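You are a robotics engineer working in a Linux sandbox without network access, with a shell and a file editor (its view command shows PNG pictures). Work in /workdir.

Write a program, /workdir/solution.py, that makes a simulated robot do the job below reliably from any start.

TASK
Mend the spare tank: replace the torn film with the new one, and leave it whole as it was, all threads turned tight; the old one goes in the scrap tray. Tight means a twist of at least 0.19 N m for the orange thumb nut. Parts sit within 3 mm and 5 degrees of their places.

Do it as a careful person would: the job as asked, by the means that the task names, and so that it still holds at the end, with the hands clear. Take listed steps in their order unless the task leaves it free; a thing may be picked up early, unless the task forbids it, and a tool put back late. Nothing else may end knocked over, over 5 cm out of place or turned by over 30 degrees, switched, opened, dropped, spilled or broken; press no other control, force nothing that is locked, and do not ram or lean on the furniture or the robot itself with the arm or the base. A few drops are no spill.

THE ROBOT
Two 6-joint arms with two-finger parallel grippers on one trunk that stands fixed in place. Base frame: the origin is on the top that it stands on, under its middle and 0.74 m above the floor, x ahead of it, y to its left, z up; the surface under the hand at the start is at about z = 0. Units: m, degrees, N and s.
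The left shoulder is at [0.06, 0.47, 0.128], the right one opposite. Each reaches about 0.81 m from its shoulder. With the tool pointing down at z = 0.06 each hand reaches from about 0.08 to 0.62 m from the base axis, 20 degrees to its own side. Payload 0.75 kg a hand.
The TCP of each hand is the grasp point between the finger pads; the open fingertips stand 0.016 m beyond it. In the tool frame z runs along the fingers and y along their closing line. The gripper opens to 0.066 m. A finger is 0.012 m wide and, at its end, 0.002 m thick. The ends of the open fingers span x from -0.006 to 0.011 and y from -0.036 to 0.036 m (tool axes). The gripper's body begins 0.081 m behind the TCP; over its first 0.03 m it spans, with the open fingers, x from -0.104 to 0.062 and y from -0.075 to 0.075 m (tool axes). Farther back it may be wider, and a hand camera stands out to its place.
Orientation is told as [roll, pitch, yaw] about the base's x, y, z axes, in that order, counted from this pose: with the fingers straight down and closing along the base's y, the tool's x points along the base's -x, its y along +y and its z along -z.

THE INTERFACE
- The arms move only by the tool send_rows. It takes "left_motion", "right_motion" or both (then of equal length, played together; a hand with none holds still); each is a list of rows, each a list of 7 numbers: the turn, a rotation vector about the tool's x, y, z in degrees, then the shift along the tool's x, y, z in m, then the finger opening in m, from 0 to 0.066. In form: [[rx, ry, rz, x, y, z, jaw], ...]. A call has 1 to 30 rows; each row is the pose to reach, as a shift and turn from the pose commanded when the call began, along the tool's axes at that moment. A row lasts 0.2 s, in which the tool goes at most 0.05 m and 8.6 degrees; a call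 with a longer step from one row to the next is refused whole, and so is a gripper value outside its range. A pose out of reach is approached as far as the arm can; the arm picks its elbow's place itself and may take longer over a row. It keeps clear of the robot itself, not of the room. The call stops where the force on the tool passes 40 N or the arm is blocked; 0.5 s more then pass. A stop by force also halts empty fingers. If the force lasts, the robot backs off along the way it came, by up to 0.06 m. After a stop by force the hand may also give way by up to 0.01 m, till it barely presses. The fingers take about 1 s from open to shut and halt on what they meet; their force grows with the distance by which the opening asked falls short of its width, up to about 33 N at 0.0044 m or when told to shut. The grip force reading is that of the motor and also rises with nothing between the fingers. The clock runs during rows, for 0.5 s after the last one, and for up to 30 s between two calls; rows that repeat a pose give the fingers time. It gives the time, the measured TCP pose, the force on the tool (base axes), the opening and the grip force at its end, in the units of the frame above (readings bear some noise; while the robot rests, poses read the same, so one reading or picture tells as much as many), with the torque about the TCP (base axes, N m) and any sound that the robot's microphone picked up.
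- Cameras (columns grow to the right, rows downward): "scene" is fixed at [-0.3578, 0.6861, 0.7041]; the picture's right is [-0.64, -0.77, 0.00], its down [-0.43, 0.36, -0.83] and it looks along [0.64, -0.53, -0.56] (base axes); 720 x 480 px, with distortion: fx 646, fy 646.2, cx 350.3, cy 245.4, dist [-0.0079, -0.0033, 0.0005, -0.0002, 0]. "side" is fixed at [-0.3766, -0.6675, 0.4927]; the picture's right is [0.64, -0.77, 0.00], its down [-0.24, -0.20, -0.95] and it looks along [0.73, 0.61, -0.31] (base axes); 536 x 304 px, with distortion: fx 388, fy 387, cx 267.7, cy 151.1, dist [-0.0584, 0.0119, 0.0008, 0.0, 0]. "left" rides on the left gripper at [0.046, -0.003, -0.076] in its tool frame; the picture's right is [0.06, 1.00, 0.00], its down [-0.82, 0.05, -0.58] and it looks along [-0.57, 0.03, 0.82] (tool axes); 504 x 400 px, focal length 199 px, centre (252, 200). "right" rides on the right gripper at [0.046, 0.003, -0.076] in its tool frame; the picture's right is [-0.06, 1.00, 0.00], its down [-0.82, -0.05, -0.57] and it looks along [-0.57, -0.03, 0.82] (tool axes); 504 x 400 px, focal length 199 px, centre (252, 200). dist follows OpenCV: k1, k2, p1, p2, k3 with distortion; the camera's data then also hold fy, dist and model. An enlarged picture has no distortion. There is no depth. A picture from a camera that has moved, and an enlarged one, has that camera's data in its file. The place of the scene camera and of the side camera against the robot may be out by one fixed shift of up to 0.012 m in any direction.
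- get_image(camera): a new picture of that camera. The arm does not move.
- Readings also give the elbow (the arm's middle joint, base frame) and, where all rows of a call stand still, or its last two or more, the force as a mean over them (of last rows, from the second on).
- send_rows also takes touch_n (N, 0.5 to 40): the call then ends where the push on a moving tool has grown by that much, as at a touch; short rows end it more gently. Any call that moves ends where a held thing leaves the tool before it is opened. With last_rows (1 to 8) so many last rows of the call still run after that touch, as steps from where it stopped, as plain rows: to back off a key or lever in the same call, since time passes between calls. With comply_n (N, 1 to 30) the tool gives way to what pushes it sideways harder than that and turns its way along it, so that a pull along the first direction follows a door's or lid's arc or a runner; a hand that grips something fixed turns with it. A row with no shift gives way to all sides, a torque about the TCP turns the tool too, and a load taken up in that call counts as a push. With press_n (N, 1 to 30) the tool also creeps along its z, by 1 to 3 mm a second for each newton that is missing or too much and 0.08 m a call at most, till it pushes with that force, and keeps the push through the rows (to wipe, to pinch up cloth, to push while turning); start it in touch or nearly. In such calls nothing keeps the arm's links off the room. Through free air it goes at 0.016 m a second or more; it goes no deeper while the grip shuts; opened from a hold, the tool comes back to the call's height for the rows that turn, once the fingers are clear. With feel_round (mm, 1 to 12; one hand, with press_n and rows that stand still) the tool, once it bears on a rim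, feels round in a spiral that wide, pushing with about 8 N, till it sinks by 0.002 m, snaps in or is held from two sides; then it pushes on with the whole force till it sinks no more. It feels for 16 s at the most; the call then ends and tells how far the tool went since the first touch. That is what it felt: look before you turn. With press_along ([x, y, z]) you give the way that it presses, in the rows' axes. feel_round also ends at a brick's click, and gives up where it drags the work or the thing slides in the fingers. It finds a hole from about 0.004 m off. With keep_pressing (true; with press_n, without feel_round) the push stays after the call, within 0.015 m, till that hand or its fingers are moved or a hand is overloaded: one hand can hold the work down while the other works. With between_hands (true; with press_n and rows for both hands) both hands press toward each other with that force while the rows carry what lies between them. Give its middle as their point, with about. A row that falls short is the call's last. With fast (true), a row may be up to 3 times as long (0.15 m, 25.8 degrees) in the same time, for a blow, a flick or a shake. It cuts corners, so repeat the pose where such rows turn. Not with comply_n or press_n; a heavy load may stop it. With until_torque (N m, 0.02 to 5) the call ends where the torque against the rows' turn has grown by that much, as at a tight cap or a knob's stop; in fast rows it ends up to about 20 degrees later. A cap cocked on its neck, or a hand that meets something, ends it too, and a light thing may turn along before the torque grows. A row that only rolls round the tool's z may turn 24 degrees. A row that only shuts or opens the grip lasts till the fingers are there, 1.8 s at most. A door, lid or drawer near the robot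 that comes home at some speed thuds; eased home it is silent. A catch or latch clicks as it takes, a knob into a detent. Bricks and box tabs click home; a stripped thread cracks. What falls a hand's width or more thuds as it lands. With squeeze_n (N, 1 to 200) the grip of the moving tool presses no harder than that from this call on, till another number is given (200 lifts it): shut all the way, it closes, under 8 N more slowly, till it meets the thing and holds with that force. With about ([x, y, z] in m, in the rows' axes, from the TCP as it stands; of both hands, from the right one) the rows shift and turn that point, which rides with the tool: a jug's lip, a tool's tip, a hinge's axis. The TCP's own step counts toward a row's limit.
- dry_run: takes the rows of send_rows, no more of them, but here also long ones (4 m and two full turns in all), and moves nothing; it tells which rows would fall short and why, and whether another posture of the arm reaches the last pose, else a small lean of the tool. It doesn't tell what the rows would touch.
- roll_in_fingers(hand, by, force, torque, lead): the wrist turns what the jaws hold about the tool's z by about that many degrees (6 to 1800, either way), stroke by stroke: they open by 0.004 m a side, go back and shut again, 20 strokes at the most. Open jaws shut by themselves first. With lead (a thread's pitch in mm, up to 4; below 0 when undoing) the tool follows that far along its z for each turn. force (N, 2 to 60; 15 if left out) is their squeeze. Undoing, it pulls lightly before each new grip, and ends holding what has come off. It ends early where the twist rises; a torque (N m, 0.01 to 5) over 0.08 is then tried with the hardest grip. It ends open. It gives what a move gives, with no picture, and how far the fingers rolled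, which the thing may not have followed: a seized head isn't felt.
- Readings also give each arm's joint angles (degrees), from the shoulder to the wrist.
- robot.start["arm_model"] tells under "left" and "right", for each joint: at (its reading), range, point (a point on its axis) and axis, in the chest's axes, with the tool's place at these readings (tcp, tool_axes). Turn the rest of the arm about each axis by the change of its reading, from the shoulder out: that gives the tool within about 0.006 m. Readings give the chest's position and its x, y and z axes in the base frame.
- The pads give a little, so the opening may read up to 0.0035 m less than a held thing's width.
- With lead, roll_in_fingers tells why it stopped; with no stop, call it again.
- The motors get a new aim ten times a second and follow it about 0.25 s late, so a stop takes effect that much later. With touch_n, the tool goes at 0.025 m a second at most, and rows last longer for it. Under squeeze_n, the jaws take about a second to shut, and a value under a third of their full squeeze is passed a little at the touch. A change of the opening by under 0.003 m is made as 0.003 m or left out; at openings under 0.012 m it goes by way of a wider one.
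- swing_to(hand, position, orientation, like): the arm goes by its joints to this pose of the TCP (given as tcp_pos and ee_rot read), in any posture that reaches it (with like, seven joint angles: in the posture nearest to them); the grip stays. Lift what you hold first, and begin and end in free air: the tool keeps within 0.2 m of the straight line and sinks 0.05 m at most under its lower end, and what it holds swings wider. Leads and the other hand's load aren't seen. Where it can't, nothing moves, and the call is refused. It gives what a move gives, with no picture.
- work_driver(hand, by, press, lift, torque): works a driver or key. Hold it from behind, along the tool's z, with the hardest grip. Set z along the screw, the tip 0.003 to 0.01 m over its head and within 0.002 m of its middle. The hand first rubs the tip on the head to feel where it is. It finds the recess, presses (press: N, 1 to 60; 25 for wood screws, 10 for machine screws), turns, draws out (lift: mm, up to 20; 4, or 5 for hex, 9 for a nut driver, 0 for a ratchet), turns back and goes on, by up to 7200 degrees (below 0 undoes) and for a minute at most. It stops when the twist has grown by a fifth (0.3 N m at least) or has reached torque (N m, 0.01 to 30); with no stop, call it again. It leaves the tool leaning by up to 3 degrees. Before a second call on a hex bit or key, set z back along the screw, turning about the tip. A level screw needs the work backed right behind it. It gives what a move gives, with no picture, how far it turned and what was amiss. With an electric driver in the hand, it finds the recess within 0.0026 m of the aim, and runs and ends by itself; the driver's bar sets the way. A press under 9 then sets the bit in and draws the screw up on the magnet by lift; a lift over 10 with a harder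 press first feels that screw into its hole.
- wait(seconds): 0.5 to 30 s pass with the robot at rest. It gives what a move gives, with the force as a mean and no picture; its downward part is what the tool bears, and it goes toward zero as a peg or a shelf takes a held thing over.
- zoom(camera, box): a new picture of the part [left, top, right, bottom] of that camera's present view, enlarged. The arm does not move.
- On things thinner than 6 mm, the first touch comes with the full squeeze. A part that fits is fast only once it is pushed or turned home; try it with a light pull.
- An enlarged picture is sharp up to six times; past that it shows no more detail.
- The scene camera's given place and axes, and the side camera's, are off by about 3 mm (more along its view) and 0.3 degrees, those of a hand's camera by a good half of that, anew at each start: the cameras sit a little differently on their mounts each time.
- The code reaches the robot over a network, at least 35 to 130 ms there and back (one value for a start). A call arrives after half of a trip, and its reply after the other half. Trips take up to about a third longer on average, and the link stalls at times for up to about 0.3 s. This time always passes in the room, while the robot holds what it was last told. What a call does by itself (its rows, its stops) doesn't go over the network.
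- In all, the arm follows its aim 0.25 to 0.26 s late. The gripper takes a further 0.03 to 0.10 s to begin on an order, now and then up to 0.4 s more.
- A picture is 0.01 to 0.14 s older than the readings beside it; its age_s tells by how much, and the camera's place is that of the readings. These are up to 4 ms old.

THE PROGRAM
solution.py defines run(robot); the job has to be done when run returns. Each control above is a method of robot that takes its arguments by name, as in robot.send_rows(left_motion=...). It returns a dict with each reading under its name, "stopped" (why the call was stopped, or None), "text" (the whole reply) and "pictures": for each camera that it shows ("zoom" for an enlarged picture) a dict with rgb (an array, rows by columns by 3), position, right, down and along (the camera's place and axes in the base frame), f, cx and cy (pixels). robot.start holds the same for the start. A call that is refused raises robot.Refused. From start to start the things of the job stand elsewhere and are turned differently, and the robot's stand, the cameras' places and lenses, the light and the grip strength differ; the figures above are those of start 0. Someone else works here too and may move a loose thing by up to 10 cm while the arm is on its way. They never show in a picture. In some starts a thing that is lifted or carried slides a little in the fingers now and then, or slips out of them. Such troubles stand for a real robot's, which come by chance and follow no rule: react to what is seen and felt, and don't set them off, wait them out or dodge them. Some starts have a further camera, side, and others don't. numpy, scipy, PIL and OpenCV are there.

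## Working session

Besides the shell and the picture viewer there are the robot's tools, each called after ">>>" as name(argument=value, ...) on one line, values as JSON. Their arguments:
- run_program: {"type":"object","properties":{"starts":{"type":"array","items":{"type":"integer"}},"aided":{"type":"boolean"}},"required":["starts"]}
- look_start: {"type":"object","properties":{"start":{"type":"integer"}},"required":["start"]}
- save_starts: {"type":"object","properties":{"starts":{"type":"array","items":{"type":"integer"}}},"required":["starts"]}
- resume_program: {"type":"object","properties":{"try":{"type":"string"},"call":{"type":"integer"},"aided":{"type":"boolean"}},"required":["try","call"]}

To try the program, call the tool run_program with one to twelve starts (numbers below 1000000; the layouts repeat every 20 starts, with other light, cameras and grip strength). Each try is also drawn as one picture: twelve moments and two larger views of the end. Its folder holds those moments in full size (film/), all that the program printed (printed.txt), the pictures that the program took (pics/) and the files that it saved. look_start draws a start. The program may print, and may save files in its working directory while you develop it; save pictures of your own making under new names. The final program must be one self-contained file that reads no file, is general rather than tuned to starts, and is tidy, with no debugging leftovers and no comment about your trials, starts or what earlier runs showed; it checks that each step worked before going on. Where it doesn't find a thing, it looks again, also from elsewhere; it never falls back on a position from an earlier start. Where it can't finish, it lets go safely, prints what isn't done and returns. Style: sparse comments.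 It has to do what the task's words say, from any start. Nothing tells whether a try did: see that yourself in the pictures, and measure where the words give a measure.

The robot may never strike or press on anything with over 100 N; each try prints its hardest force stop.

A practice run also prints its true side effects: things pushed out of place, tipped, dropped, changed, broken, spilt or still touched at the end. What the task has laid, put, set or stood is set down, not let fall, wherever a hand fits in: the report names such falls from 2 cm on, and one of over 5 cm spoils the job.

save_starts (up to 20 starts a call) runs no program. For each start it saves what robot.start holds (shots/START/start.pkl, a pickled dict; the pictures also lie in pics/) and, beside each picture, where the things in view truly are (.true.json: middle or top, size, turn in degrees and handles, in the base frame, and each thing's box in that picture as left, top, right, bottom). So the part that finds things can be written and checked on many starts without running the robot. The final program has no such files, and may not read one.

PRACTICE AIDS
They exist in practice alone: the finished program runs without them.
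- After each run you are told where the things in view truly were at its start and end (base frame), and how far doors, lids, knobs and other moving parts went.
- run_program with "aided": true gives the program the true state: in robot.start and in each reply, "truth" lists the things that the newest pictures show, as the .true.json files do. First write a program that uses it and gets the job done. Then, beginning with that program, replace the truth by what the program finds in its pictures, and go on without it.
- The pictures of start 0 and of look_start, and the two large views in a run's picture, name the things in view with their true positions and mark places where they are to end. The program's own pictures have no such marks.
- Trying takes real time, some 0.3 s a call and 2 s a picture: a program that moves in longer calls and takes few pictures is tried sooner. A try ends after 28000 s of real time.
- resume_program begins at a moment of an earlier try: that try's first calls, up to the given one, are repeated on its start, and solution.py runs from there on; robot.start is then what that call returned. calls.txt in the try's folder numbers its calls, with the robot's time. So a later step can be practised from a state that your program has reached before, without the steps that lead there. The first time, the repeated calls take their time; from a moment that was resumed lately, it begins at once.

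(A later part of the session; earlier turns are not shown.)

```bash
cd /workdir; cat dev/vision.py
```

```text
"""Mend the spare tank: nuts off, rim and gasket aside, torn film to scrap, then rebuild with the new film."""
from collections import namedtuple
from itertools import chain, islice, product

import cv2
import numpy as np
from scipy.linalg import block_diag
from scipy.spatial.transform import Rotation

# ---------------------------------------------------------------- poses

DOWN = np.diag([-1.0, 1.0, -1.0])


def pose(position=(0, 0, 0), rotation=np.eye(3)):
    T = np.eye(4)
    T[:3, :3] = rotation
    T[:3, 3] = position
    return T


def turn(x=0.0, y=0.0, z=0.0):
    return Rotation.from_euler('xyz', [x, y, z], degrees=True).as_matrix()


def flat(x, y, z=0.0, yaw=0.0):
    return pose((x, y, z), turn(z=yaw))


def inv(T):
    return pose(-T[:3, :3].T @ T[:3, 3], T[:3, :3].T)


def apply(T, points):
    return np.asarray(points, float) @ T[:3, :3].T + T[:3, 3]


def rotvec(R):
    return Rotation.from_matrix(R).as_rotvec(degrees=True)


def rotmat(v):
    return Rotation.from_rotvec(v, degrees=True).as_matrix()


def yaw_of(T):
    return float(np.degrees(np.arctan2(T[1, 0] - T[0, 1], T[0, 0] + T[1, 1])))


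def tilt_of(T):
    return float(np.degrees(np.arccos(np.clip(T[2, 2], -1, 1))))


def tool_yaw(T):
    return yaw_of(T[:3, :3] @ DOWN)


def down(x, y, z, yaw=0.0):
    return pose((x, y, z), turn(z=yaw) @ DOWN)


def raised(T, by):
    return pose((0, 0, by)) @ T


def wrap(angle, period=360.0):
    return (angle + period / 2) % period - period / 2


def norm(v):
    return float(np.linalg.norm(v))


def unit(v):
    return v / (np.linalg.norm(v, axis=-1, keepdims=True) + 1e-12)


# ---------------------------------------------------------------- pictures

OTHER, ORANGE, RED, YELLOW, GREEN, WHITE, BLACK, GLOSSY, GREY, TABLE, SHEET, STEEL = range(12)


def ramp(x, lo, hi):
    return np.clip((x - lo) / (hi - lo), 0, 1)


def colour_scores(rgb):
    """Membership (0 to 1) of RGB values in each colour class, along a new last axis."""
    shape = rgb.shape[:-1]
    hsv = cv2.cvtColor(rgb.reshape(-1, 1, 3).astype(np.float32), cv2.COLOR_RGB2HSV).reshape(*shape, 3)
    h, s, v = hsv[..., 0], hsv[..., 1], hsv[..., 2]

    def hue(centre, full, none):
        return ramp(np.abs(wrap(h - centre)), none, full)

    out = np.zeros(shape + (STEEL + 1,), np.float32)
    out[..., ORANGE] = hue(22, 9, 15) * ramp(s, 0.3, 0.5) * ramp(v, 45, 70)
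    out[..., RED] = hue(-3, 10, 17) * ramp(s, 0.25, 0.45) * ramp(v, 35, 55)
    out[..., YELLOW] = hue(51, 11, 19) * ramp(s, 0.3, 0.5) * ramp(v, 35, 55)
    out[..., GREEN] = hue(132, 28, 42) * ramp(s, 0.18, 0.35) * ramp(v, 25, 45)
    out[..., WHITE] = ramp(s, 0.3, 0.2) * ramp(v, 70, 105)
    out[..., BLACK] = ramp(np.log(v + 1), 5.2, 4.0) * ramp(s * v, 40, 22)
    out[..., GLOSSY] = 0.3 * out[..., BLACK] + 0.7 * ramp(s, 0.3, 0.15)
    out[..., GREY] = ramp(s, 0.32, 0.22) * ramp(v, 45, 65)
    out[..., TABLE] = hue(210, 16, 28) * ramp(s, 0.15, 0.27) * ramp(v, 40, 60)
    out[..., SHEET] = ramp(s, 0.4, 0.28) * ramp(v, 60, 90)
    return out


class View:
    """One picture with its camera; `hidden` marks the pixels that the robot's own fingers cover."""

    def __init__(self, picture):
        self.rgb = np.asarray(picture['rgb'])[..., :3].astype(np.float32)
        self.f, self.centre = picture['f'], np.array([picture['cx'], picture['cy']]) - 0.5
        if picture.get('dist') is not None:
            K = np.array([[self.f, 0, self.centre[0]], [0, picture.get('fy', self.f), self.centre[1]], [0, 0, 1]])
            square = K.copy()
            square[1, 1] = self.f
            self.rgb = cv2.undistort(self.rgb, K, np.array(picture['dist'], float), None, square)
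        self.eye = np.array(picture['position'], float)
        self.axes = Rotation.from_matrix([picture['right'], picture['down'], picture['along']]).as_matrix()
        self.size = np.array(self.rgb.shape[1::-1])
        self.hidden = np.zeros(self.rgb.shape[:2], np.uint8)
        self.smooth = cv2.GaussianBlur(self.rgb, (0, 0), 0.6)

    def move(self, motion):
        self.eye, self.axes = apply(motion, self.eye), self.axes @ motion[:3, :3].T

    def project(self, points):
        q = (np.asarray(points, float) - self.eye) @ self.axes.T
        return q[..., :2] / np.maximum(q[..., 2:], 1e-4) * self.f + self.centre

    def depth(self, points):
        return (np.asarray(points, float) - self.eye) @ self.axes[2]

    def rays(self, pixels):
        q = (np.asarray(pixels, float) - self.centre) / self.f
        return q @ self.axes[:2] + self.axes[2]

    def shows(self, pixels, margin=0.0):
        ok = np.all((pixels >= margin) & (pixels <= self.size - 1 - margin), axis=-1)
        ij = np.clip(np.round(pixels), 0, self.size - 1).astype(int)
        return ok & (self.hidden[ij[..., 1], ij[..., 0]] == 0)

    def sample(self, pixels):
        grid = pixels.reshape(len(pixels), -1, 2).astype(np.float32)
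        out = cv2.remap(self.smooth, grid, None, cv2.INTER_LINEAR, borderMode=cv2.BORDER_REPLICATE)
        return out.reshape(pixels.shape[:-1] + (3,))

    def hide(self, shape, T):
        pixels = np.indices(self.hidden.shape).reshape(2, -1)[::-1].T
        hit = np.isfinite(cast(self.eye, self.rays(pixels), [(shape, T)])[0]).reshape(self.hidden.shape)
        self.hidden |= cv2.dilate(np.uint8(hit), np.ones((7, 7), np.uint8))

    def colour_at(self, points, colour):
        """How far each point of a grid shows in that colour; 0 where the point is out of sight."""
        pixels = self.project(points)
        return colour_scores(self.sample(pixels))[..., colour] * (self.shows(pixels) & (self.depth(points) > 0.02))


# ---------------------------------------------------------------- shapes


class Shape:
    """A rigid part made of coloured boxes and upright cylinders (sizes in mm), with points along its edges.

    An edge point holds its place, its direction, the way to the axis of its rounding, a radius and a colour.
    """

    def __init__(self):
        self.boxes, self.cylinders, self.edges = [], [], np.zeros((0, 11))

    def line(self, a, b, colour, inset=(0, 0, 0), radius=0.0, spacing=0.002):
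        n = max(2, int(norm(b - a) / spacing))
        points = a + (b - a) * ((np.arange(n) + 0.5) / n)[:, None]
        self.edges = np.vstack([self.edges, np.c_[points, np.tile([*unit(b - a), *inset, radius, colour], (n, 1))]])

    def box(self, xs, ys, zs, colour, rounding=0.0, spacing=0.002):
        ends = np.sort([xs, ys, zs], axis=1).T / 1000.0
        self.boxes.append([*ends.ravel(), colour])
        for axis, i, j in np.ndindex(3, 2, 2):
            (a, b), inset = ends.copy(), np.zeros(3)
            for other, k in (((axis + 1) % 3, i), ((axis + 2) % 3, j)):
                a[other] = b[other] = ends[k, other]
                inset[other] = (1 - 2 * k) * rounding / 1000
            self.line(a, b, colour, inset, spacing=spacing)
        return self

    def frame(self, outer, inner, zs, colour, spacing=0.002):
        for s in (-1, 1):
            self.box((s * inner[0], s * outer[0]), (-outer[1], outer[1]), zs, colour, spacing=spacing)
            self.box((-inner[0], inner[0]), (s * inner[1], s * outer[1]), zs, colour, spacing=spacing)
        return self

    def cylinder(self, x, y, r, zs, colour):
        x, y, r, z0, z1 = np.array([x, y, r, *zs]) / 1000.0
        self.cylinders.append([x, y, r, z0, z1, colour])
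        a = np.linspace(0, 2 * np.pi, max(24, int(4000 * r)), endpoint=False)
        for z, side in ((z0, -1), (z1, 1)):
            rows = np.broadcast_arrays(x + r * np.cos(a), y + r * np.sin(a), z, -np.sin(a), np.cos(a), *[0] * 5, colour)
            self.edges = np.vstack([self.edges, np.transpose(rows)])
            self.line(np.array([x, y, z0]), np.array([x, y, z1]), colour, radius=side * r, spacing=0.0015)
        return self

    def bounds(self):
        points, radius = self.edges[:, :3], np.abs(self.edges[:, 9:10]) * (1, 1, 0)
        return (points - radius).min(0), (points + radius).max(0)

    def cast(self, eye, rays):
        """Depth and colour at which each ray first meets the shape, in the shape's own axes."""
        rays = np.where(np.abs(rays) < 1e-9, 1e-9, rays)
        depths, colours = [], []
        for box in self.boxes:
            a, b = (box[:3] - eye) / rays, (box[3:6] - eye) / rays
            near, far = np.minimum(a, b).max(1), np.maximum(a, b).min(1)
            depths.append(np.where((near < far) & (near > 0), near, np.inf))
            colours.append(box[6])
        for x, y, r, z0, z1, colour in self.cylinders:
            o = eye[:2] - (x, y)
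            qa, qb = (rays[:, :2] ** 2).sum(1), rays[:, :2] @ o
            root = np.sqrt(np.maximum(qb ** 2 - qa * (o @ o - r * r), 0))
            a, b = (z0 - eye[2]) / rays[:, 2], (z1 - eye[2]) / rays[:, 2]
            near = np.maximum((-qb - root) / qa, np.minimum(a, b))
            far = np.minimum((-qb + root) / qa, np.maximum(a, b))
            depths.append(np.where((near < far) & (near > 0), near, np.inf))
            colours.append(colour)
        depths = np.array(depths)
        return depths.min(0), np.array(colours, int)[depths.argmin(0)]


class Part:
    """A shape with its pose, and the doubt in that pose (mm and degrees) as a covariance."""

    def __init__(self, name, shape, T, doubt=(0.01,) * 6):
        self.name, self.shape = name, shape
        self.set(T, doubt)

    def set(self, T, doubt):
        self.T, self.cov = T, np.diag(np.square(doubt, dtype=float))

    def loosen(self, doubt):
        self.cov = self.cov + np.diag(np.square(doubt))


def cast(eye, rays, bodies):
    """Depth and colour of the first of the (shape, pose) bodies along each ray."""
    depth, colour = np.full(len(rays), np.inf), np.full(len(rays), OTHER)
    for shape, T in bodies:
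        d, c = shape.cast(apply(inv(T), eye), rays @ T[:3, :3])
        first = d < depth
        depth[first], colour[first] = d[first], c[first]
    return depth, colour


def outline(view, bodies):
    """Edge points that should show as a change of colour: place, normal, colour inside and outside, and body."""
    rows = np.vstack([np.c_[apply(T, s.edges[:, :3]), s.edges[:, 3:6] @ T[:3, :3].T, s.edges[:, 6:9] @ T[:3, :3].T,
                            s.edges[:, 9:], [i] * len(s.edges)] for i, (s, T) in enumerate(bodies)])
    rows = rows[(view.depth(rows[:, :3]) > 0.02) & view.shows(view.project(rows[:, :3]), 3)]
    inset, own, owner = rows[:, 6:9], rows[:, 10].astype(int), rows[:, 11].astype(int)
    across = unit(np.cross(rows[:, 3:6], rows[:, :3] - view.eye))
    points = rows[:, :3] + rows[:, 9:10] * across
    pixels, depth = view.project(points), view.depth(points)
    along = view.project(points + 1e-4 * rows[:, 3:6]) - pixels
    normals = unit(along[:, ::-1] * (1, -1))
    (da, ca), (db, cb) = (cast(view.eye, view.rays(pixels + s * 0.1 * normals), bodies) for s in (-1, 1))
    slack = 0.001 + depth / view.f
    a_is_own = (ca == own) & (np.abs(da - depth) < slack) & (db > depth - slack)
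    b_is_own = (cb == own) & (np.abs(db - depth) < slack) & (da > depth - slack)
    keep = (ca != cb) & (a_is_own | b_is_own) & (np.linalg.norm(along, axis=1) > 0.3e-4 * view.f / depth)
    for s, colour in ((-1, ca), (1, cb)):
        keep[keep] = cast(view.eye, view.rays((pixels + s * 1.5 * normals)[keep]), bodies)[1] == colour[keep]
    points += inset - across * (np.sign((across * inset).sum(1)) * np.linalg.norm(inset, axis=1) / 2 ** 0.5)[:, None]
    beyond = np.where(b_is_own, ca, cb)
    # Steel mirrors its surroundings, so its edge is where the colour behind it ends.
    steel = own == STEEL
    normals[b_is_own != steel] *= -1
    inside = np.where(steel, np.where(beyond == OTHER, TABLE, beyond), own)
    outside = np.where(steel | (beyond == STEEL), OTHER, beyond)
    return points[keep], normals[keep], inside[keep], outside[keep], owner[keep]


def find_edges(view, points, normals, inside, outside, reach):
    """Search along each normal for the expected change of colour; gives the pixels found and their quality."""
    pixels = view.project(points)
    steps = np.arange(-reach - 3, reach + 3.01, 0.5)
    line = pixels[:, None] + steps[None, :, None] * normals[:, None]
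    side = normals[:, None, ::-1] * (1, -1)
    profile = (view.sample(line) + view.sample(line + side) + view.sample(line - side)) / 3
    scores = colour_scores(profile)
    n = np.arange(len(points))
    own, beyond = scores[n, :, inside], scores[n, :, outside]
    beyond[outside == OTHER] = 1.0
    strength = np.linalg.norm(profile[:, 7:-3] - profile[:, 3:-7], axis=2)
    colours = ramp(np.maximum(own[:, :-10], own[:, 2:-8]) - np.minimum(own[:, 10:], own[:, 8:-2]), 0.05, 0.6)
    colours *= 0.4 + 0.6 * beyond[:, 10:]
    # A glossy black face may show in any shade, so there any sharp change counts for something.
    colours = np.maximum(colours, 0.5 * ((inside == GLOSSY) | (outside == GLOSSY))[:, None]) * view.shows(line[:, 5:-5])
    peak = np.zeros(strength.shape, bool)
    peak[:, 1:-1] = (strength[:, 1:-1] >= strength[:, :-2]) & (strength[:, 1:-1] > strength[:, 2:])
    quality = colours * ramp(strength, 5, 30) * peak
    offsets = steps[5:-5]
    best = np.clip((quality * np.exp(-0.5 * (offsets / reach) ** 2)).argmax(1), 1, len(offsets) - 2)
    a, b, c = strength[n, best - 1], strength[n, best], strength[n, best + 1]
    shift = offsets[best] + 0.5 * np.clip(0.5 * (a - c) / np.minimum(a - 2 * b + c, -1e-6), -0.5, 0.5)
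    return pixels + shift[:, None] * normals, quality[n, best]


def search(view, parts, sought, span, step, yaws=(0.0,)):
    """The level motion, from a grid, that best lays the outline of the sought parts on the picture."""
    points, normals, inside, _, owner = outline(view, [(p.shape, p.T) for p in parts])
    pick = np.flatnonzero(np.array([p in sought for p in parts])[owner] & (inside != TABLE))
    if len(pick) < 6:
        return np.eye(4)
    pick = pick[::1 + len(pick) // 400]
    points, normals, inside = points[pick], normals[pick], inside[pick]
    grid = np.arange(-round(span / step), round(span / step) + 1) * step
    about = points.mean(0)
    turns = [pose(about) @ flat(0, 0, 0, yaw) @ pose(-about) for yaw in yaws]
    motions = np.array([pose((x, y, 0)) @ T for T in turns for x in grid for y in grid])
    gap = max(1.0, step * view.f / np.median(view.depth(points)))
    maps = cv2.GaussianBlur(colour_scores(view.smooth), (0, 0), gap)
    pixels = view.project(np.einsum('mij,nj->mni', motions[:, :3, :3], points) + motions[:, None, :3, 3])
    a, b = (np.clip(np.round(pixels + s * gap * normals), 0, view.size - 1).astype(int) for s in (-1, 1))
    change = maps[a[..., 1], a[..., 0], inside] - maps[b[..., 1], b[..., 0], inside]
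    total = (change * view.shows(pixels) * np.where(inside >= BLACK, 0.3, 1.0)).sum(1)
    total *= 1 - 0.05 * np.linalg.norm(motions[:, :3, :3] @ about + motions[:, :3, 3] - about, axis=1) / span
    return motions[total.argmax()] if total.max() > 0 else np.eye(4)


class Fit:
    """Lays the edges of the parts on pictures from one place, moving each part as far as its doubt allows.

    With an arm, its camera may be off as well. `reaches` are the search distances in mm, round by round;
    `first` gives some parts, or under the arm all that it does not hold, a motion to begin with.
    """

    def __init__(self, views, parts, reaches=(4, 2, 1, 1), arm=None, first=None, edges=outline):
        self.views, self.parts, self.arm = views, list(parts), arm
        self.movers = self.parts + [arm] * bool(arm)
        self.held = [bool(arm) and p is arm.held for p in self.movers]
        self.pivots = np.array([(arm if held else p).T[:3, 3] for p, held in zip(self.movers, self.held)])
        self.x = np.zeros((len(self.movers), 6))
        for i, mover in enumerate(self.movers):
            M = (first or {}).get(mover, np.eye(4))
            self.x[i] = *(apply(M, self.pivots[i]) - self.pivots[i]) * 1000, *rotvec(M[:3, :3])
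        self.prior = block_diag(*[np.linalg.inv(p.cov) for p in self.movers])
        for reach in reaches:
            found = [self.match(view, reach, edges) for view in views]
            for step in range(5):
                self.improve(found, 0.6 ** (step + 1))

    def motion(self, i):
        R = rotmat(self.x[i, 3:])
        return pose(self.pivots[i] + self.x[i, :3] / 1000 - R @ self.pivots[i], R)

    def apparent(self, i):
        return self.motion(-1) @ self.motion(i) if self.arm and not self.held[i] else self.motion(i)

    def match(self, view, reach, edges):
        motions = [self.apparent(i) for i in range(len(self.parts))]
        points, normals, inside, outside, owner = edges(view, [(p.shape, M @ p.T) for p, M in zip(self.parts, motions)])
        found = []
        for i in np.unique(owner):
            own = owner == i
            scale = view.f / 1000 / np.median(view.depth(points[own]))
            pixels = round(float(np.clip(reach * scale, 2, 60)))
            seen, quality = find_edges(view, points[own], normals[own], inside[own], outside[own], pixels)
            found.append((i, apply(inv(motions[i]), points[own]), normals[own], seen, quality, pixels, scale))
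        return found

    def improve(self, found, tightness):
        self.H, g = self.prior.copy(), -self.prior @ self.x.ravel()
        self.matched, self.expected = np.zeros((2, len(self.parts)), int)
        for view, matches in zip(self.views, found):
            for i, points, normals, seen, quality, pixels, scale in matches:
                P = apply(self.apparent(i), points)
                now = view.project(P)
                error = ((seen - now) * normals).sum(1)
                lean = (normals * (now - view.centre)).sum(1, keepdims=True) / view.f
                slope = (normals @ view.axes[:2] - lean * view.axes[2]) * (view.f / view.depth(P))[:, None]
                movers = [i] + [len(self.parts)] * (bool(self.arm) and not self.held[i])
                levers = [P - self.pivots[k] - self.x[k, :3] / 1000 for k in movers]
                J = np.hstack([np.c_[slope / 1000, np.radians(np.cross(lever, slope))] for lever in levers])
                noise = max(0.6, 0.12 * scale, pixels * tightness)
                weight = quality * (quality > 0.25) / (1 + (error / noise) ** 2) ** 2 / (2.5 * noise) ** 2
                columns = (6 * np.array(movers)[:, None] + np.arange(6)).ravel()
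                self.H[np.ix_(columns, columns)] += J.T @ (J * weight[:, None])
                g[columns] += J.T @ (weight * error)
                self.matched[i] += ((quality > 0.25) & (np.abs(error) < max(1.0, 0.4 * scale))).sum()
                self.expected[i] += len(P)
        self.x += np.linalg.solve(self.H, g).reshape(-1, 6)

    def count(self, *parts):
        return sum(self.matched[self.parts.index(p)] for p in parts)

    def share(self, *parts):
        """The share of these parts' edges that lie where the pictures show them."""
        return self.count(*parts) / max(1, sum(self.expected[self.parts.index(p)] for p in parts))

    def accept(self):
        back = inv(self.motion(-1)) if self.arm else np.eye(4)
        cov = np.linalg.inv(self.H)
        for i, mover in enumerate(self.movers):
            mover.cov = cov[6 * i:6 * i + 6, 6 * i:6 * i + 6]
            if mover is self.arm:
                mover.correct(back)
            elif self.held[i]:
                self.arm.hold = inv(self.arm.T) @ self.motion(i) @ mover.T
            else:
                mover.T = self.motion(i) @ mover.T
        for view in self.views:
            view.move(back)


CELL = 0.004


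def level_grid(centre, half, z=0.0):
    xs, ys = (c + CELL * np.arange(-round(h / CELL), round(h / CELL) + 1) for c, h in zip(centre, half))
    return np.stack(np.broadcast_arrays(xs[None, :], ys[:, None], z), axis=-1)


def spot(views, bodies, colours, near, within, yaws, keep=3, on_table=False):
    """The likeliest places of a level group of bodies, by their coloured faces: [(score, pose), ...]."""
    half = 0.025 + max(np.linalg.norm(apply(T, shape.edges[:, :3])[:, :2], axis=1).max() for shape, T in bodies)
    plan, eye = level_grid((0, 0), (half, half)), np.array([0, 0, 10.0])
    depth, colour = (a.reshape(plan.shape[:2]) for a in cast(eye, plan.reshape(-1, 3) - eye, bodies))
    middle, total = (len(plan) - 1) / 2, 0.0
    for c in colours:
        mask = np.float32(colour == c)
        ring = cv2.dilate(mask, np.ones((9, 9))) - cv2.dilate(mask, np.ones((3, 3)))
        kernel = mask / mask.sum() - ring / ring.sum()
        grid = level_grid(near, np.add(within, half), eye[2] * (1 - np.median(depth[colour == c])))
        image = np.mean([v.colour_at(grid, c) - on_table * v.colour_at(grid, TABLE) for v in views], axis=0)
        turned = (cv2.warpAffine(kernel, cv2.getRotationMatrix2D((middle, middle), -yaw, 1), mask.shape) for yaw in yaws)
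        total = total + np.array([cv2.filter2D(np.float32(image), -1, k, borderType=cv2.BORDER_CONSTANT) for k in turned])
    best = total.max(0) / len(colours) * np.all(np.abs(grid[..., :2] - near) <= within, axis=-1)
    found = []
    for _ in range(keep):
        at = np.unravel_index(best.argmax(), best.shape)
        found.append((float(best[at]), flat(*grid[at][:2], 0, yaws[total[:, at[0], at[1]].argmax()])))
        best[np.linalg.norm(grid - grid[at], axis=-1) < 0.6 * half] = 0
    return found
```

```bash
cd /workdir; cat dev/parts.py dev/hand.py dev/arm.py
```

```text
# ---------------------------------------------------------------- the things (mm; x across the tank, y along it)

OUTER, INNER = (56, 83), (41, 68)
CORNERS = [(-1, -1), (1, -1), (1, 1), (-1, 1)]


def film_shape(colour):
    shape = Shape().frame(OUTER, INNER, (0, 4), colour).box((-41, 41), (-68, 68), (1.5, 2), SHEET)
    for s in (-1, 1):
        shape.box((-15, 15), (s * 87, s * 99), (0, 20), colour, 1.5).box((-15, 15), (s * 83, s * 88), (0, 4), colour)
    return shape


OLD_FILM, NEW_FILM = film_shape(YELLOW), film_shape(GREEN)
GASKET = Shape().frame(OUTER, INNER, (0, 3), RED)
RIM = Shape().frame(OUTER, INNER, (0, 19.99), BLACK).frame(OUTER, INNER, (19.99, 20), GLOSSY, 0.004)
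NUT = Shape().cylinder(0, 0, 13.3, (5, 15), ORANGE).cylinder(0, 0, 6, (0, 5), ORANGE)
PLATE = Shape().frame(OUTER, INNER, (7.99, 8), STEEL)
STOPS = Shape()
for sx, sy in CORNERS:
    PLATE.cylinder(sx * 48.5, sy * 75.5, 3, (8, 47.3), STEEL).cylinder(sx * 48.5, sy * 75.5, 2.2, (47.3, 48), STEEL)
    RIM.cylinder(sx * 48.5, sy * 75.5, 4, (20, 20.01), BLACK)
    STOPS.box((sx * 28, sx * 72.5), (sy * 83.7, sy * 99.4), (0, 7), WHITE, 1.0)
    STOPS.box((sx * 56.7, sx * 72.5), (sy * 50, sy * 84.7), (0, 7), WHITE, 1.0)
for sx in (-1, 1):
    GASKET.box((sx * 60, sx * 72), (-15, 15), (0, 18), RED, 1.5).box((sx * 56, sx * 61), (-15, 15), (0, 3), RED)
TRAY = Shape().frame((90, 130), (86, 126), (0, 30), GREY, 0.005).box((-88, 88), (-128, 128), (0, 4), GREY, spacing=1)
LEAFLET = Shape().box((0, 305), (-210, 210), (-2, 0), WHITE, spacing=0.005)
LEAFLET_FOOT = Shape().box((0, 30), (-210, 210), (0, 2), WHITE, spacing=0.02)
LEAFLET_SLOPE = pose(rotation=turn(y=-60.2))
KEEP_CLEAR = Shape().box((-90, 90), (-120, 120), (0, 50), OTHER, spacing=0.05)
COLOURS = {OLD_FILM: YELLOW, NEW_FILM: GREEN, GASKET: RED, RIM: GLOSSY, NUT: ORANGE, TRAY: GREY}
SYMMETRY = {OLD_FILM: (0, 180), NEW_FILM: (0, 180), NUT: range(0, 360, 45)}

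# How each thing is taken: the tool's poses on it, the opening before and in the grip, and its play there (tool axes).
Grip = namedtuple('Grip', 'holds jaw width play')
FILM_GRIP = Grip([down(0, s * 0.093, 0.022, yaw) for s in (-1, 1) for yaw in (0, 180)], 0.028, 0.012, (2, 0.3, 2, 2, 3, 0.7))
GRIPS = {
    OLD_FILM: FILM_GRIP,
    NEW_FILM: FILM_GRIP,
    GASKET: FILM_GRIP._replace(holds=[down(s * 0.066, 0, 0.021, yaw) for s in (-1, 1) for yaw in (-90, 90)]),
    RIM: Grip([down(sx * 0.0485, sy * 0.026, 0.021, -90 * sy) for sx, sy in CORNERS], 0.03, 0.015, (2, 0.4, 2, 3, 3, 0.7)),
    NUT: Grip([down(0, 0, 0.019, yaw) for yaw in range(0, 360, 30)], 0.04, 0.026, (2, 0.3, 1.5, 0.7, 3, 0.1)),
}


# ---------------------------------------------------------------- the fingers as their camera sees them

# Outline of one shut finger in the tool frame: the tip's two corners, then round the blade and its knuckle.
FINGER = np.array([[8.4, -0.1, 15.5], [-1.9, -0.2, 15.5], [-26.6, 6.8, -51.7], [-38, 12, -63], [-12, 2, -75],
                   [11, 39, -69], [29, 22, -54], [31, 18, -52], [19.2, 22.2, -35.5]]) / 1000


def finger(T, opening, side):
    return apply(T, (FINGER + (0, opening / 2, 0)) * (1, side, 1))


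def hide_fingers(view, T, opening):
    for side in (-1, 1):
        polygon = np.clip(view.project(finger(T, opening, side)), -2e4, 2e4)
        cv2.fillPoly(view.hidden, [np.round(polygon).astype(np.int32)], 1)
    grow = 2 * round(view.f / 90) + 1
    view.hidden = cv2.dilate(view.hidden, np.ones((grow, grow), np.uint8))


def finger_edges(view, bodies):
    opening, T = bodies[0]
    points, normals = [], []
    for side in (-1, 1):
        corners = finger(T, opening, side)
        middle = view.project(0.35 * (corners[0] + corners[1]) + 0.15 * (corners[2] + corners[-1]))
        for a, b, start, end in ((0, 1, 0.15, 0.85), (1, 2, 0.03, 0.45), (0, -1, 0.03, 0.4)):
            line = corners[a] + (corners[b] - corners[a]) * np.linspace(start, end, 30)[:, None]
            first, last = view.project(line[[0, -1]])
            normal = unit(last - first)[::-1] * (1, -1)
            points += list(line)
            normals += [normal * np.sign(normal @ (first - middle))] * len(line)
    seen = view.shows(view.project(points), 4)
    return np.array(points)[seen], np.array(normals)[seen], *(np.full(seen.sum(), v) for v in (BLACK, OTHER, 0))


# ---------------------------------------------------------------- the arms

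JOINTS = [0, 1, 3, 4, 5, 6]
WIDE = 0.066
DEAD_BAND = np.array([0.3, 0.66, 0.36, 0.1, 0.03, 0.24])
SCATTER = np.array([0.08, 0.09, 0.12, 0.11, 0.16, 0.11])
DROOP = np.array([0, 150, 150, 0, 0, 0])


class Chain:
    """An arm's kinematics in the base frame; joint angles in degrees."""

    def __init__(self, model, chest):
        self.at = np.array(model['at'])[JOINTS]
        self.range = np.array(model['range'])[JOINTS]
        self.points = apply(chest, np.array(model['point'])[JOINTS])
        self.axes = unit(np.array(model['axis'])[JOINTS]) @ chest[:3, :3].T
        self.tool = chest @ pose(model['tcp'], Rotation.from_matrix(np.array(model['tool_axes']).T).as_matrix())

    def forward(self, q):
        T, axes, points = np.eye(4), [], []
        for R, axis, point in zip(rotmat(self.axes * (q - self.at)[:, None]), self.axes, self.points):
            axes.append(T[:3, :3] @ axis)
            points.append(apply(T, point))
            T = T @ pose(point - R @ point, R)
        T = T @ self.tool
        return T, np.c_[np.cross(axes, T[:3, 3] - np.array(points)) * np.pi / 180, axes].T

    def inverse(self, goal, q):
        q = np.array(q, float)
        for _ in range(40):
            T, J = self.forward(q)
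            error = np.r_[goal[:3, 3] - T[:3, 3], rotvec(goal[:3, :3] @ T[:3, :3].T)]
            step = np.linalg.lstsq(J, error, rcond=None)[0]
            q += step / max(1.0, np.abs(step).max() / 15)
            if np.abs(step).max() < 1e-3:
                break
        return q


class Arm:
    """One arm. Each joint droops, and trails its command by a dead band, which every motion here takes up first.

    A Kalman filter follows what is left of the joints' sag and the commanded pose, which cannot be read.
    """

    def __init__(self, robot, side):
        self.robot, self.side = robot, side
        start = robot.start
        chest = pose(start['chest position'], Rotation.from_matrix(np.array(start['chest axes']).T).as_matrix())
        self.chain = Chain(start['arm_model'][side], chest)
        self.bias, self.shift, self.cov = np.eye(3), np.zeros(3), np.diag([25.0] * 3 + [9.0] * 3)
        self.held, self.hold, self.calibrated = None, np.eye(4), False
        self.sag, self.way, self.filter = np.zeros(6), np.zeros(6), np.eye(12) * 0.05
        self.read(start)
        self.anchor(self.aim(self.q), 0.004, 0.7)
        self.jaw = min(self.opening, WIDE)
        self.sign = 1 if side == 'left' else -1
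        axes = [[0.0595 * self.sign, 0.9982, 0], [-0.8165, 0.0487 * self.sign, -0.575], [-0.574, 0.034 * self.sign, 0.818]]
        self.mount = pose((0.046, -0.003 * self.sign, -0.076), Rotation.from_matrix(np.transpose(axes)).as_matrix())

    @property
    def T(self):
        """Where the tool is: its readings, with the offset that its camera last found."""
        return pose(self.raw[:3, 3] + self.shift, self.bias @ self.raw[:3, :3])

    def read(self, reply):
        self.raw = pose(reply[self.side + '_tcp_pos'], turn(*reply[self.side + '_ee_rot']) @ DOWN)
        self.q = self.chain.inverse(self.raw, np.array(reply[self.side + '_joint angles'])[JOINTS])
        self.opening = reply[self.side + '_opening']
        self.torque = reply[self.side + '_wrist_torque'][2]
        if self.held:
            self.held.T = self.T @ self.hold

    def correct(self, motion):
        T = motion @ self.T
        self.bias, self.shift = T[:3, :3] @ self.raw[:3, :3].T, T[:3, 3] - self.raw[:3, 3]
        if self.held:
            self.held.T = T @ self.hold

    def heading(self, T):
        x, y = T[:2, 3] - self.chain.points[0, :2]
        return np.degrees(np.arctan2(y, x))

    def twist(self, T):
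        """The wrist's turn from the middle of its range."""
        return wrap(tool_yaw(T) - self.heading(T))

    def spare(self, T):
        """How far (m) the pose is from the ends of the arm's reach and of the wrist's turn."""
        shoulder, elbow, wrist = self.chain.points[[1, 2, 4]]
        out = apply(T @ inv(self.chain.tool), wrist) - shoulder
        longest = norm(elbow - shoulder) + norm(wrist - elbow)
        return min(longest - norm(out), norm(out[:2]) - 0.12, (172 - abs(self.twist(T))) / 1000)

    def swing(self, A, B):
        """The change of yaw from A to B, the way that the wrist can go."""
        return self.heading(B) + self.twist(B) - self.heading(A) - self.twist(A)

    def blend(self, A, B, share):
        spin = self.swing(A, B)
        lean = rotvec(A[:3, :3].T @ turn(z=-spin) @ B[:3, :3])
        return pose(A[:3, 3] + (B - A)[:3, 3] * share, turn(z=spin * share) @ A[:3, :3] @ rotmat(lean * share))

    def between(self, A, B, step, angle=5.5):
        """Poses from A (left out) to B that slow down at the end."""
        turning = abs(self.swing(A, B)) + np.degrees(norm((B - A)[:3, 2]))
        steps = np.r_[np.ones(int(max(norm((B - A)[:3, 3]) / step, turning / angle) + 0.1)), 0.55, 0.25, 0.1]
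        return [self.blend(A, B, share) for share in np.cumsum(steps) / steps.sum()]

    def joints(self, T, near):
        return self.chain.inverse(pose(T[:3, 3] - self.shift, self.bias.T @ T[:3, :3]), near)

    def aim(self, q):
        return self.chain.forward(q + self.way * DEAD_BAND + DROOP * self.chain.forward(q)[1][2] + self.sag)[0]

    def anchor(self, command, metres, degrees):
        self.command = command
        self.filter = block_diag(self.filter[:6, :6], np.eye(3) * metres ** 2, np.eye(3) * degrees ** 2)

    def learn(self, wanted, travel):
        change = np.eye(12)
        change[6:9, 9:] = np.radians(np.cross(travel, np.eye(3)))
        P = change @ self.filter @ change.T + np.diag([0.002 + 0.05 * norm(travel)] * 6 + [0] * 6)
        H = np.c_[-np.eye(6), np.linalg.inv(self.chain.forward(self.q)[1])]
        gain = P @ H.T @ np.linalg.inv(H @ P @ H.T + np.diag(SCATTER ** 2 + (self.way == 0)))
        x = gain @ np.clip(self.q - wanted, -2, 2)
        self.sag, self.filter = self.sag + x[:6], P - gain @ H @ P
        self.command = pose(self.command[:3, 3] + x[6:9], rotmat(x[9:]) @ self.command[:3, :3])

    def send(self, rows, **options):
        """Play rows, each a pose relative to the commanded one and an opening; gives why they were stopped."""
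        before, self.jaw = self.raw, rows[-1][1]
        numbers = [[float(v) for v in (*rotvec(T[:3, :3]), *T[:3, 3], jaw)] for T, jaw in rows]
        reply = self.robot.send_rows(**{self.side + '_motion': numbers}, **options)
        self.read(reply)
        travel, turned = norm(self.raw[:3, 3] - before[:3, 3]), abs(wrap(tool_yaw(self.raw) - tool_yaw(before)))
        self.cov = self.cov + np.diag([0.02 + 40 * travel + 0.01 * turned] * 3 + [2 * travel + 0.002 * turned] * 3)
        if reply['stopped']:
            self.anchor(self.aim(self.q), 0.004, 0.7)
        else:
            self.command = self.command @ rows[-1][0]
        return reply['stopped']

    def follow(self, path, jaw=None, free=True, **options):
        """Go through the poses, one a row; gives why the motion was stopped, or None."""
        jaw = self.jaw if jaw is None else jaw
        for first in range(0, len(path), 30):
            origin, q, last, rows = self.command, self.q, self.q.copy(), []
            for T in path[first:first + 30]:
                q = self.joints(T, q)
                moves = np.abs(q - last) > 0.03
                self.way[moves], last[moves] = np.sign(q - last)[moves], q[moves]
                rows.append((inv(origin) @ self.aim(q), jaw))
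            stopped = self.send(rows, **options)
            if stopped:
                return stopped
            if free and first + 30 >= len(path):
                self.learn(q, self.command[:3, 3] - origin[:3, 3])
        return None

    def move(self, goal, jaw=None, step=0.03, **options):
        return self.follow(self.between(self.T, goal, step), jaw, **options)

    def miss(self, goal):
        """How far the tool is from the goal; a degree counts as 0.002 m."""
        return max(norm(goal[:3, 3] - self.T[:3, 3]), 0.002 * norm(rotvec(goal[:3, :3].T @ self.T[:3, :3])))

    def settle(self, goal, within, jaw=None, step=0.03):
        """Move through free air until the readings agree with the goal."""
        for _ in range(4):
            stopped = self.move(goal, jaw, step)
            if stopped or self.miss(goal) < within:
                return stopped
        return None

    def grip(self, jaw):
        return self.send([(np.eye(4), jaw)] * 2)

    def spin(self, start, steps, pace=23.5, **options):
        """Wrist turns from a pose, anticlockwise as seen from above, each with its opening: [(degrees, opening), ...]."""
        self.way[:] = 0
        origin = inv(self.command) @ self.aim(self.joints(start, self.q))
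        rows, at, jaw = [], 0.0, None
        for by, opening in steps:
            n = int(np.ceil(abs(by) / pace))
            rows += [(origin @ flat(0, 0, 0, -at - by * k / n), opening) for k in range(opening == jaw, n + 1)]
            at, jaw = at + by, opening
        return self.send(rows, **options)

    def picture(self, box=None):
        if box is None:
            view = View(self.robot.get_image(camera=self.side)['pictures'][self.side])
        else:
            view = View(self.robot.zoom(camera=self.side, box=[int(v) for v in box])['pictures']['zoom'])
        camera = self.T @ self.mount
        view.eye, view.axes = camera[:3, 3], camera[:3, :3].T
        return view

    def look(self, box=None):
        view = self.picture(box)
        hide_fingers(view, self.T, self.opening)
        return view

    def calibrate(self):
        """Find how the camera sits on its mount, from the open fingertips in its picture."""
        fingers = Part('fingers', self.opening, self.T, (3, 3, 3, 0.2, 0.2, 0.2))
        fit = Fit([self.picture((140, 110, 364, 288))], [fingers], (5, 3, 1, 1), edges=finger_edges)
        self.calibrated = fit.share(fingers) > 0.7
        if self.calibrated:
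            self.mount = inv(self.T) @ inv(fit.motion(0)) @ self.T @ self.mount


class Camera:
    """A fixed camera, whose given place is corrected against the tank."""
    held = None

    def __init__(self, robot, name):
        self.robot, self.name, self.motion = robot, name, np.eye(4)
        self.first = View(robot.start['pictures'][name])
        self.T, self.cov = pose(self.first.eye), np.diag([100.0] * 3 + [0.16] * 3)

    def correct(self, motion):
        self.motion = motion @ self.motion

    def look(self):
        view = View(self.robot.get_image(camera=self.name)['pictures'][self.name])
        view.move(self.motion)
        return view
```

```bash
cd /workdir; cat dev/room.py dev/bench.py
```

```text
# ---------------------------------------------------------------- room to move


def ring(low, high, z):
    """Points round a level rectangle."""
    xs, ys = (np.linspace(a, b, 2 + int((b - a) / 0.025)) for a, b in zip(low[:2], high[:2]))
    return np.array([(x, y, z) for x in xs for y in ys if x in xs[[0, -1]] or y in ys[[0, -1]]])


GRIPPER = np.vstack([ring((-x0, -y), (x1, y), z) for x0, x1, y, z in (
    (0.007, 0.011, 0.022, 0.016), (0.03, 0.03, 0.056, -0.05), (0.025, 0.025, 0.075, -0.07), (0, 0.062, 0.013, -0.065),
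    (0, 0.062, 0.013, -0.1), (0.104, 0, 0.032, -0.09), (0.104, 0, 0.032, -0.13), (0.035, 0.035, 0.035, -0.2))])
# The robot's own camera pole and arm bases, as capsules: two ends and a radius.
CAPSULES = [((0.004, 0, 0.09), (-0.18, 0, 0.6), 0.019), ((0, 0, 0), (0, 0, 0.075), 0.036), ((0, 0, 0), (0, 0, 0.025), 0.055),
            ((0.06, 0.47, 0), (0.06, 0.47, 0.15), 0.07), ((0.06, -0.47, 0), (0.06, -0.47, 0.15), 0.07)]
PLAN = level_grid((0.3, 0.0), (0.55, 0.75))


class Room:
    """What stands higher than the hands travel, and where the table is bare."""

    def __init__(self):
        self.leaflet, self.wall = None, np.inf
        self.bare = np.zeros(PLAN.shape[:2], np.uint8)

    def add_table(self, view):
        bare = np.uint8(cv2.blur(view.colour_at(PLAN, TABLE), (3, 3)) > 0.5)
        self.bare |= cv2.erode(bare, np.ones((3, 3), np.uint8))

    def clearance(self, arm, poses, load=None):
        """For each pose, how near (m) the gripper and its load (a shape and its pose in the tool) come to anything."""
        points = GRIPPER
        if load:
            low, high = load[0].bounds()
            points = np.vstack([points, apply(load[1], ring(low, high, 0)), apply(load[1], ring(low, high, high[2]))])
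        poses = np.asarray(poses)
        P = np.einsum('mij,nj->mni', poses[:, :3, :3], points) + poses[:, None, :3, 3]
        gaps = [self.wall - P[..., 0]]
        for a, b, radius in CAPSULES:
            along, Q = np.subtract(b, a), P - arm.shift - a
            gaps.append(np.linalg.norm(Q - np.clip(Q @ along / (along @ along), 0, 1)[..., None] * along, axis=-1) - radius)
        if self.leaflet:
            Q, (low, high) = apply(inv(self.leaflet.T), P), LEAFLET.bounds()
            top = apply(self.leaflet.T, high)[2]
            gaps.append(np.max([Q[..., 2], np.abs(Q[..., 1]) - high[1], P[..., 2] - top], axis=0))
        return np.min(gaps, axis=(0, 2))

    def ease(self, arm, poses, load=None):
        """The least margin (m) that these poses leave, in room and in reach."""
        return min(self.clearance(arm, poses, load).min(), *(arm.spare(T) for T in poses))

    def route(self, arm, goal):
        """The poses to pass on a short, clear way to the goal; None if there is none."""
        load, start = arm.held and (arm.held.shape, arm.hold), arm.T
        wanted = min(0.03, self.clearance(arm, [start, goal], load).min() - 0.002)
        ways = [[goal]]
        for share in (0.5, 0.0, 1.0):
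            half = arm.blend(start, goal, share)
            for dx, dy in np.mgrid[-0.24:0.25:0.04, -0.24:0.25:0.04].reshape(2, -1).T:
                via = pose((start[:3, 3] + goal[:3, 3]) / 2 + (dx, dy, 0), half[:3, :3])
                ways.append([via, goal])
        ways += [[raised(start, h - start[2, 3]), raised(goal, h - goal[2, 3]), goal] for h in (0.2, 0.3)]
        ways.sort(key=lambda way: np.linalg.norm(np.diff([T[:3, 3] for T in [start] + way], axis=0), axis=1).sum()
                  + 0.01 * len(way))
        best, margin = None, min(0.005, wanted)
        for way in ways:
            if all(arm.spare(T) > 0.01 for T in way[:-1]):
                poses = [T for A, B in zip([start] + way, way) for T in arm.between(A, B, 0.02, 10)]
                gap = self.clearance(arm, poses, load).min()
                if gap >= wanted:
                    return way
                if gap > margin:
                    best, margin = way, gap
        return best

    def places(self, shape, taken, margin):
        """Points on the bare table with room for the shape, beside the (shape, pose) bodies that have theirs."""
        bare = self.bare.copy()
        for other, T in taken:
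            corners = (apply(T, ring(*other.bounds(), 0))[:, :2] - PLAN[0, 0, :2]) / CELL
            cv2.fillConvexPoly(bare, cv2.convexHull(np.int32(np.round(corners))), 0)
        size = 2 * np.int32((shape.bounds()[1][1::-1] + margin) / CELL) + 1
        return PLAN[::2, ::2][cv2.erode(bare, np.ones(size, np.uint8), borderValue=0)[::2, ::2] > 0]


# ---------------------------------------------------------------- seeing and getting about

HOVER = 0.092
SEATED = (0.7, 0.7, 0.1, 0.05, 0.05, 0.4)
LYING = (4, 4, 0.5, 0.3, 0.3, 3)
STUDS = np.array([(sx * 0.0485, sy * 0.0755, 0.0) for sx, sy in CORNERS])


def hover(T):
    return raised(T, max(0.04, HOVER - T[2, 3]))


class Failure(Exception):
    """A step could not be done."""


class Astray(Failure):
    """A thing is not where it was thought to be, in the hand or on the table."""


class Bench:
    """The things and where they are; the stops that hold the tank are the landmark for all cameras."""

    def __init__(self, robot):
        self.arms = [Arm(robot, 'left'), Arm(robot, 'right')]
        self.cameras = [Camera(robot, name) for name in ('scene', 'side') if name in robot.start['pictures']]
        self.room, self.ready = Room(), []
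        self.stops = Part('stops', STOPS, np.eye(4))
        self.plate = Part('plate', PLATE, np.eye(4), (0.5, 0.5, 0.02, 0.02, 0.02, 0.3))
        self.old = Part('torn film', OLD_FILM, flat(0, 0, 0.008), SEATED)
        self.gasket = Part('gasket', GASKET, flat(0, 0, 0.012), SEATED)
        self.rim = Part('rim', RIM, flat(0, 0, 0.015), SEATED)
        self.nuts = [Part('nut', NUT, flat(x, y, 0.035), (0.5, 0.5, 0.2, 0.1, 0.1, 0.1)) for x, y, _ in STUDS]
        self.new, self.tray = Part('new film', NEW_FILM, np.eye(4)), Part('tray', TRAY, np.eye(4))
        self.tank = [self.stops, self.plate, self.old, self.gasket, self.rim, *self.nuts]
        self.loose = []

    def nearest(self, T):
        return min(self.arms, key=lambda arm: norm(T[:2, 3] - arm.chain.points[0, :2]))

    def check(self, arm, stopped):
        if arm.held and arm.opening < GRIPS[arm.held.shape].width - 0.005:
            raise Astray(f'the {arm.held.name} slipped out of the fingers')
        if stopped:
            raise Failure(f'the {arm.side} arm was stopped: {stopped}')

    def rise(self, arm):
        if arm.T[2, 3] < HOVER - 0.01:
            self.check(arm, arm.move(raised(arm.T, HOVER - arm.T[2, 3]), step=0.015))

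    def travel(self, arm, goal, jaw=None):
        self.rise(arm)
        way = self.room.route(arm, goal)
        if not way:
            raise Failure(f'the {arm.side} arm has no clear way')
        for T in way:
            self.check(arm, arm.move(T, jaw))

    def park(self, arm):
        goal = down(0.2, arm.sign * 0.35, 0.23)
        if arm.miss(goal) > 0.03:
            self.travel(arm, goal)

    def use(self, arm):
        """Clear the other arm away; a hand's first look is at the tank, which shows how far its readings are off."""
        self.park(self.arms[arm is self.arms[0]])
        if arm not in self.ready:
            self.ready.append(arm)
            for height in (0.2, 0.13):
                self.travel(arm, self.stops.T @ down(0.01, arm.sign * 0.07, height), WIDE)
                if not self.sight(arm, *self.tank):
                    raise Failure(f'the {arm.side} hand does not see the tank')
            if not arm.calibrated:
                arm.calibrate()

    def sight(self, arm, *sought, box=None, least=None):
        """Look with the hand's camera and fit all that it should see; tells whether the sought things show there."""
        view, first = arm.look(box), {}
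        parts = self.tank + [p for p in self.loose if p in sought or p is arm.held or norm((p.T - sought[0].T)[:3, 3]) < 0.08]
        if arm.held:
            axes = block_diag(arm.T[:3, :3], arm.T[:3, :3])
            arm.held.cov = axes @ np.diag(np.square(GRIPS[arm.held.shape].play)) @ axes.T
        mover = arm if sought[0] in self.tank else sought[0]
        distance = norm(view.eye - sought[0].T[:3, 3])
        doubt = np.sqrt(np.diag(arm.cov + sought[0].cov))
        span = min(0.045, 2.5 * np.hypot(doubt[:2].max() / 1000, np.radians(doubt[3:5].max()) * distance))
        if span > 0.004 and mover is not arm.held:
            yaws = np.arange(-3, 4) * min(3.0, doubt[5])
            first = {mover: search(view, parts, [p for p in sought if p is not arm.held], span, max(0.002, span / 12), yaws)}
        fit = Fit([view], parts, (6, 4, 2, 1, 1) if first or arm.held else (3, 2, 1, 1), arm, first)
        seen = fit.count(*sought) >= 20 and fit.share(*sought) > (least or (0.45 if fit.count(*sought) < 100 else 0.33))
        if seen:
            fit.accept()
        return seen

    def lookouts(self, near):
        """Pictures from above the table, the nearest to the given pose first."""
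        poses = [down(x, y, 0.29) for x in (0.36, 0.2) for y in (-0.45, -0.2, 0.2, 0.45)]
        poses += [down(0.06, s * 0.24, 0.29, -s * 90) for s in (-1, 1)] + [down(0.44, s * 0.35, 0.27) for s in (-1, 1)]
        for T in sorted(poses, key=lambda T: norm((T - near)[:2, 3])):
            arm = self.nearest(T)
            if not any(a.held for a in self.arms) and self.room.ease(arm, [T]) > 0.01:
                self.park(self.arms[arm is self.arms[0]])
                self.travel(arm, T, WIDE)
                yield arm.look()

    def survey(self):
        """Find the tank, the leaflet and the bare table."""
        for arm in self.arms:
            x, y, z = arm.T[:3, 3]
            self.check(arm, arm.move(down(min(x, 0.2), y, max(z, 0.25))))
            self.park(arm)
            arm.calibrate()
        views = {camera: [camera.first, camera.look()] for camera in self.cameras}
        fixed = [view for pair in views.values() for view in pair]
        bodies = [(p.shape, p.T) for p in self.tank]
        for view in chain(fixed, self.lookouts(flat(0.25, 0))):
            score, T = spot([view], bodies, [ORANGE, RED, YELLOW], (0.25, 0), (0.3, 0.35), range(-30, 31, 6), 1)[0]
            if score > 0.42:
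                break
        else:
            raise Failure('the tank was not found')
        arm = self.nearest(T)
        self.shift(T)
        arm.cov[:2, :2], arm.cov[5, 5] = np.eye(2) * 300, 16
        self.use(arm)
        back = flat(*-arm.shift[:2])
        self.shift(back)
        arm.correct(back)
        for camera, pair in views.items():
            fit = Fit(pair[:1], self.tank, (8, 4, 3), camera, {camera: search(pair[0], self.tank, self.tank, 0.04, 0.003)})
            if fit.share(*self.tank) > 0.4:
                camera.correct(inv(fit.motion(-1)))
                for view in pair:
                    view.move(camera.motion)
        for view in fixed:
            self.room.add_table(view)
        self.find_leaflet(fixed)

    def shift(self, motion):
        for part in self.tank:
            part.T = motion @ part.T

    def find_leaflet(self, views):
        more = self.lookouts(self.stops.T @ flat(0.2, 0))
        for _ in range(4):
            score, T = spot(views, [(LEAFLET_FOOT, np.eye(4))], [WHITE], (0.4, 0), (0.25, 0.3), range(-20, 21, 2), 1, True)[0]
            trials = [Part('leaflet', LEAFLET, T @ flat(0, dy) @ LEAFLET_SLOPE, (15, 25, 0.1, 0.1, 0.1, 3))
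                      for dy in (0, -0.04, 0.04, -0.08, 0.08)]
            fit = max((Fit(views, [trial], (25, 12, 6, 3)) for trial in trials), key=lambda fit: fit.matched[0])
            if score > 0.3 and fit.share(*fit.parts) > 0.35:
                leaflet = fit.parts[0]
                leaflet.T = fit.motion(0) @ leaflet.T
                self.room.leaflet = leaflet
                self.room.wall = max(leaflet.T[0, 3] + 0.2, PLAN[0, :, 0][self.room.bare.sum(0) > 25].max(initial=0) + 0.01)
                return
            views = views + list(islice(more, 2))

    def candidates(self, view, part, near, within):
        """Places in the picture that may be the part, each with the share of its edges that fit there."""
        for thing in (self.room.leaflet, *(arm.held for arm in self.arms)):
            if thing:
                view.hide(thing.shape, thing.T)
        colour = COLOURS[part.shape]
        yaws = [0] if part.shape is NUT else range(-90, 90, 6)
        found = []
        for score, T in spot([view], [(part.shape, np.eye(4))], [colour], near, within, yaws, 3, colour >= BLACK):
            twins = [p for p in self.tank + self.loose if p.shape is part.shape and p is not part]
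            rays = [unit(apply(P, (0, 0, 0.012)) - view.eye) for P in [T] + [p.T for p in twins]]
            if score > 0.2 and all(norm(ray - rays[0]) * norm(T[:3, 3] - view.eye) > 0.018 for ray in rays[1:]):
                trial = Part(part.name, part.shape, T, (10, 10, 5, 2, 2, 4))
                fit = Fit([view], [trial], (15, 8, 4, 2))
                found.append((fit.share(trial) * min(1, fit.count(trial) / 25), fit.motion(0) @ T))
        return found

    def find(self, part):
        """Look for a loose thing, in the fixed cameras and then from above, and make sure of it from close by."""
        known = part in self.loose
        near, within = (part.T[:2, 3], (0.2, 0.2)) if known else ((0.25, 0), (0.4, 0.68))
        at_hand = [camera.look() for camera in self.cameras] + [arm.look() for arm in self.arms]
        tried = []
        for views in chain([at_hand], ([view] for view in self.lookouts(part.T))):
            found = [c for view in views for c in self.candidates(view, part, near, within)]
            for share, T in sorted(found, key=lambda c: -c[0])[:3]:
                if share > 0.15 and all(norm((T - other)[:2, 3]) > 0.04 for other in tried):
                    tried.append(T)
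                    if self.confirm(part, T):
                        self.loose += [part] * (not known)
                        return
        raise Failure(f'the {part.name} was not found')

    def confirm(self, part, T):
        arm = next((arm for arm in self.arms if arm.held), self.nearest(T))
        load = arm.held and (arm.held.shape, arm.hold)
        height = 0.12 if part.shape is NUT or load else 0.23
        yaws = sorted(yaw_of(T) + np.array([0, 180, 90, -90]), key=lambda yaw: abs(wrap(yaw - tool_yaw(arm.T))))
        poses = [down(*T[:2, 3], z, yaw) @ flat(0.04 * bool(load), 0) for z in (height, 0.29) for yaw in yaws]
        goal = next((P for P in poses if self.room.ease(arm, [P], load) > 0.015), None)
        if goal is None:
            return False
        self.use(arm)
        self.travel(arm, goal, None if load else WIDE)
        view = arm.look()
        if not load:
            self.room.add_table(view)
        share, T = max(self.candidates(view, part, T[:2, 3], (0.12, 0.12)), key=lambda c: c[0], default=(0, T))
        if share > 0.5:
            part.set(T @ flat(0, 0, 0, 180 * (abs(wrap(yaw_of(T) - yaw_of(part.T))) > 90)), (3, 3, 3, 1.5, 1.5, 2))
        return share > 0.5
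```

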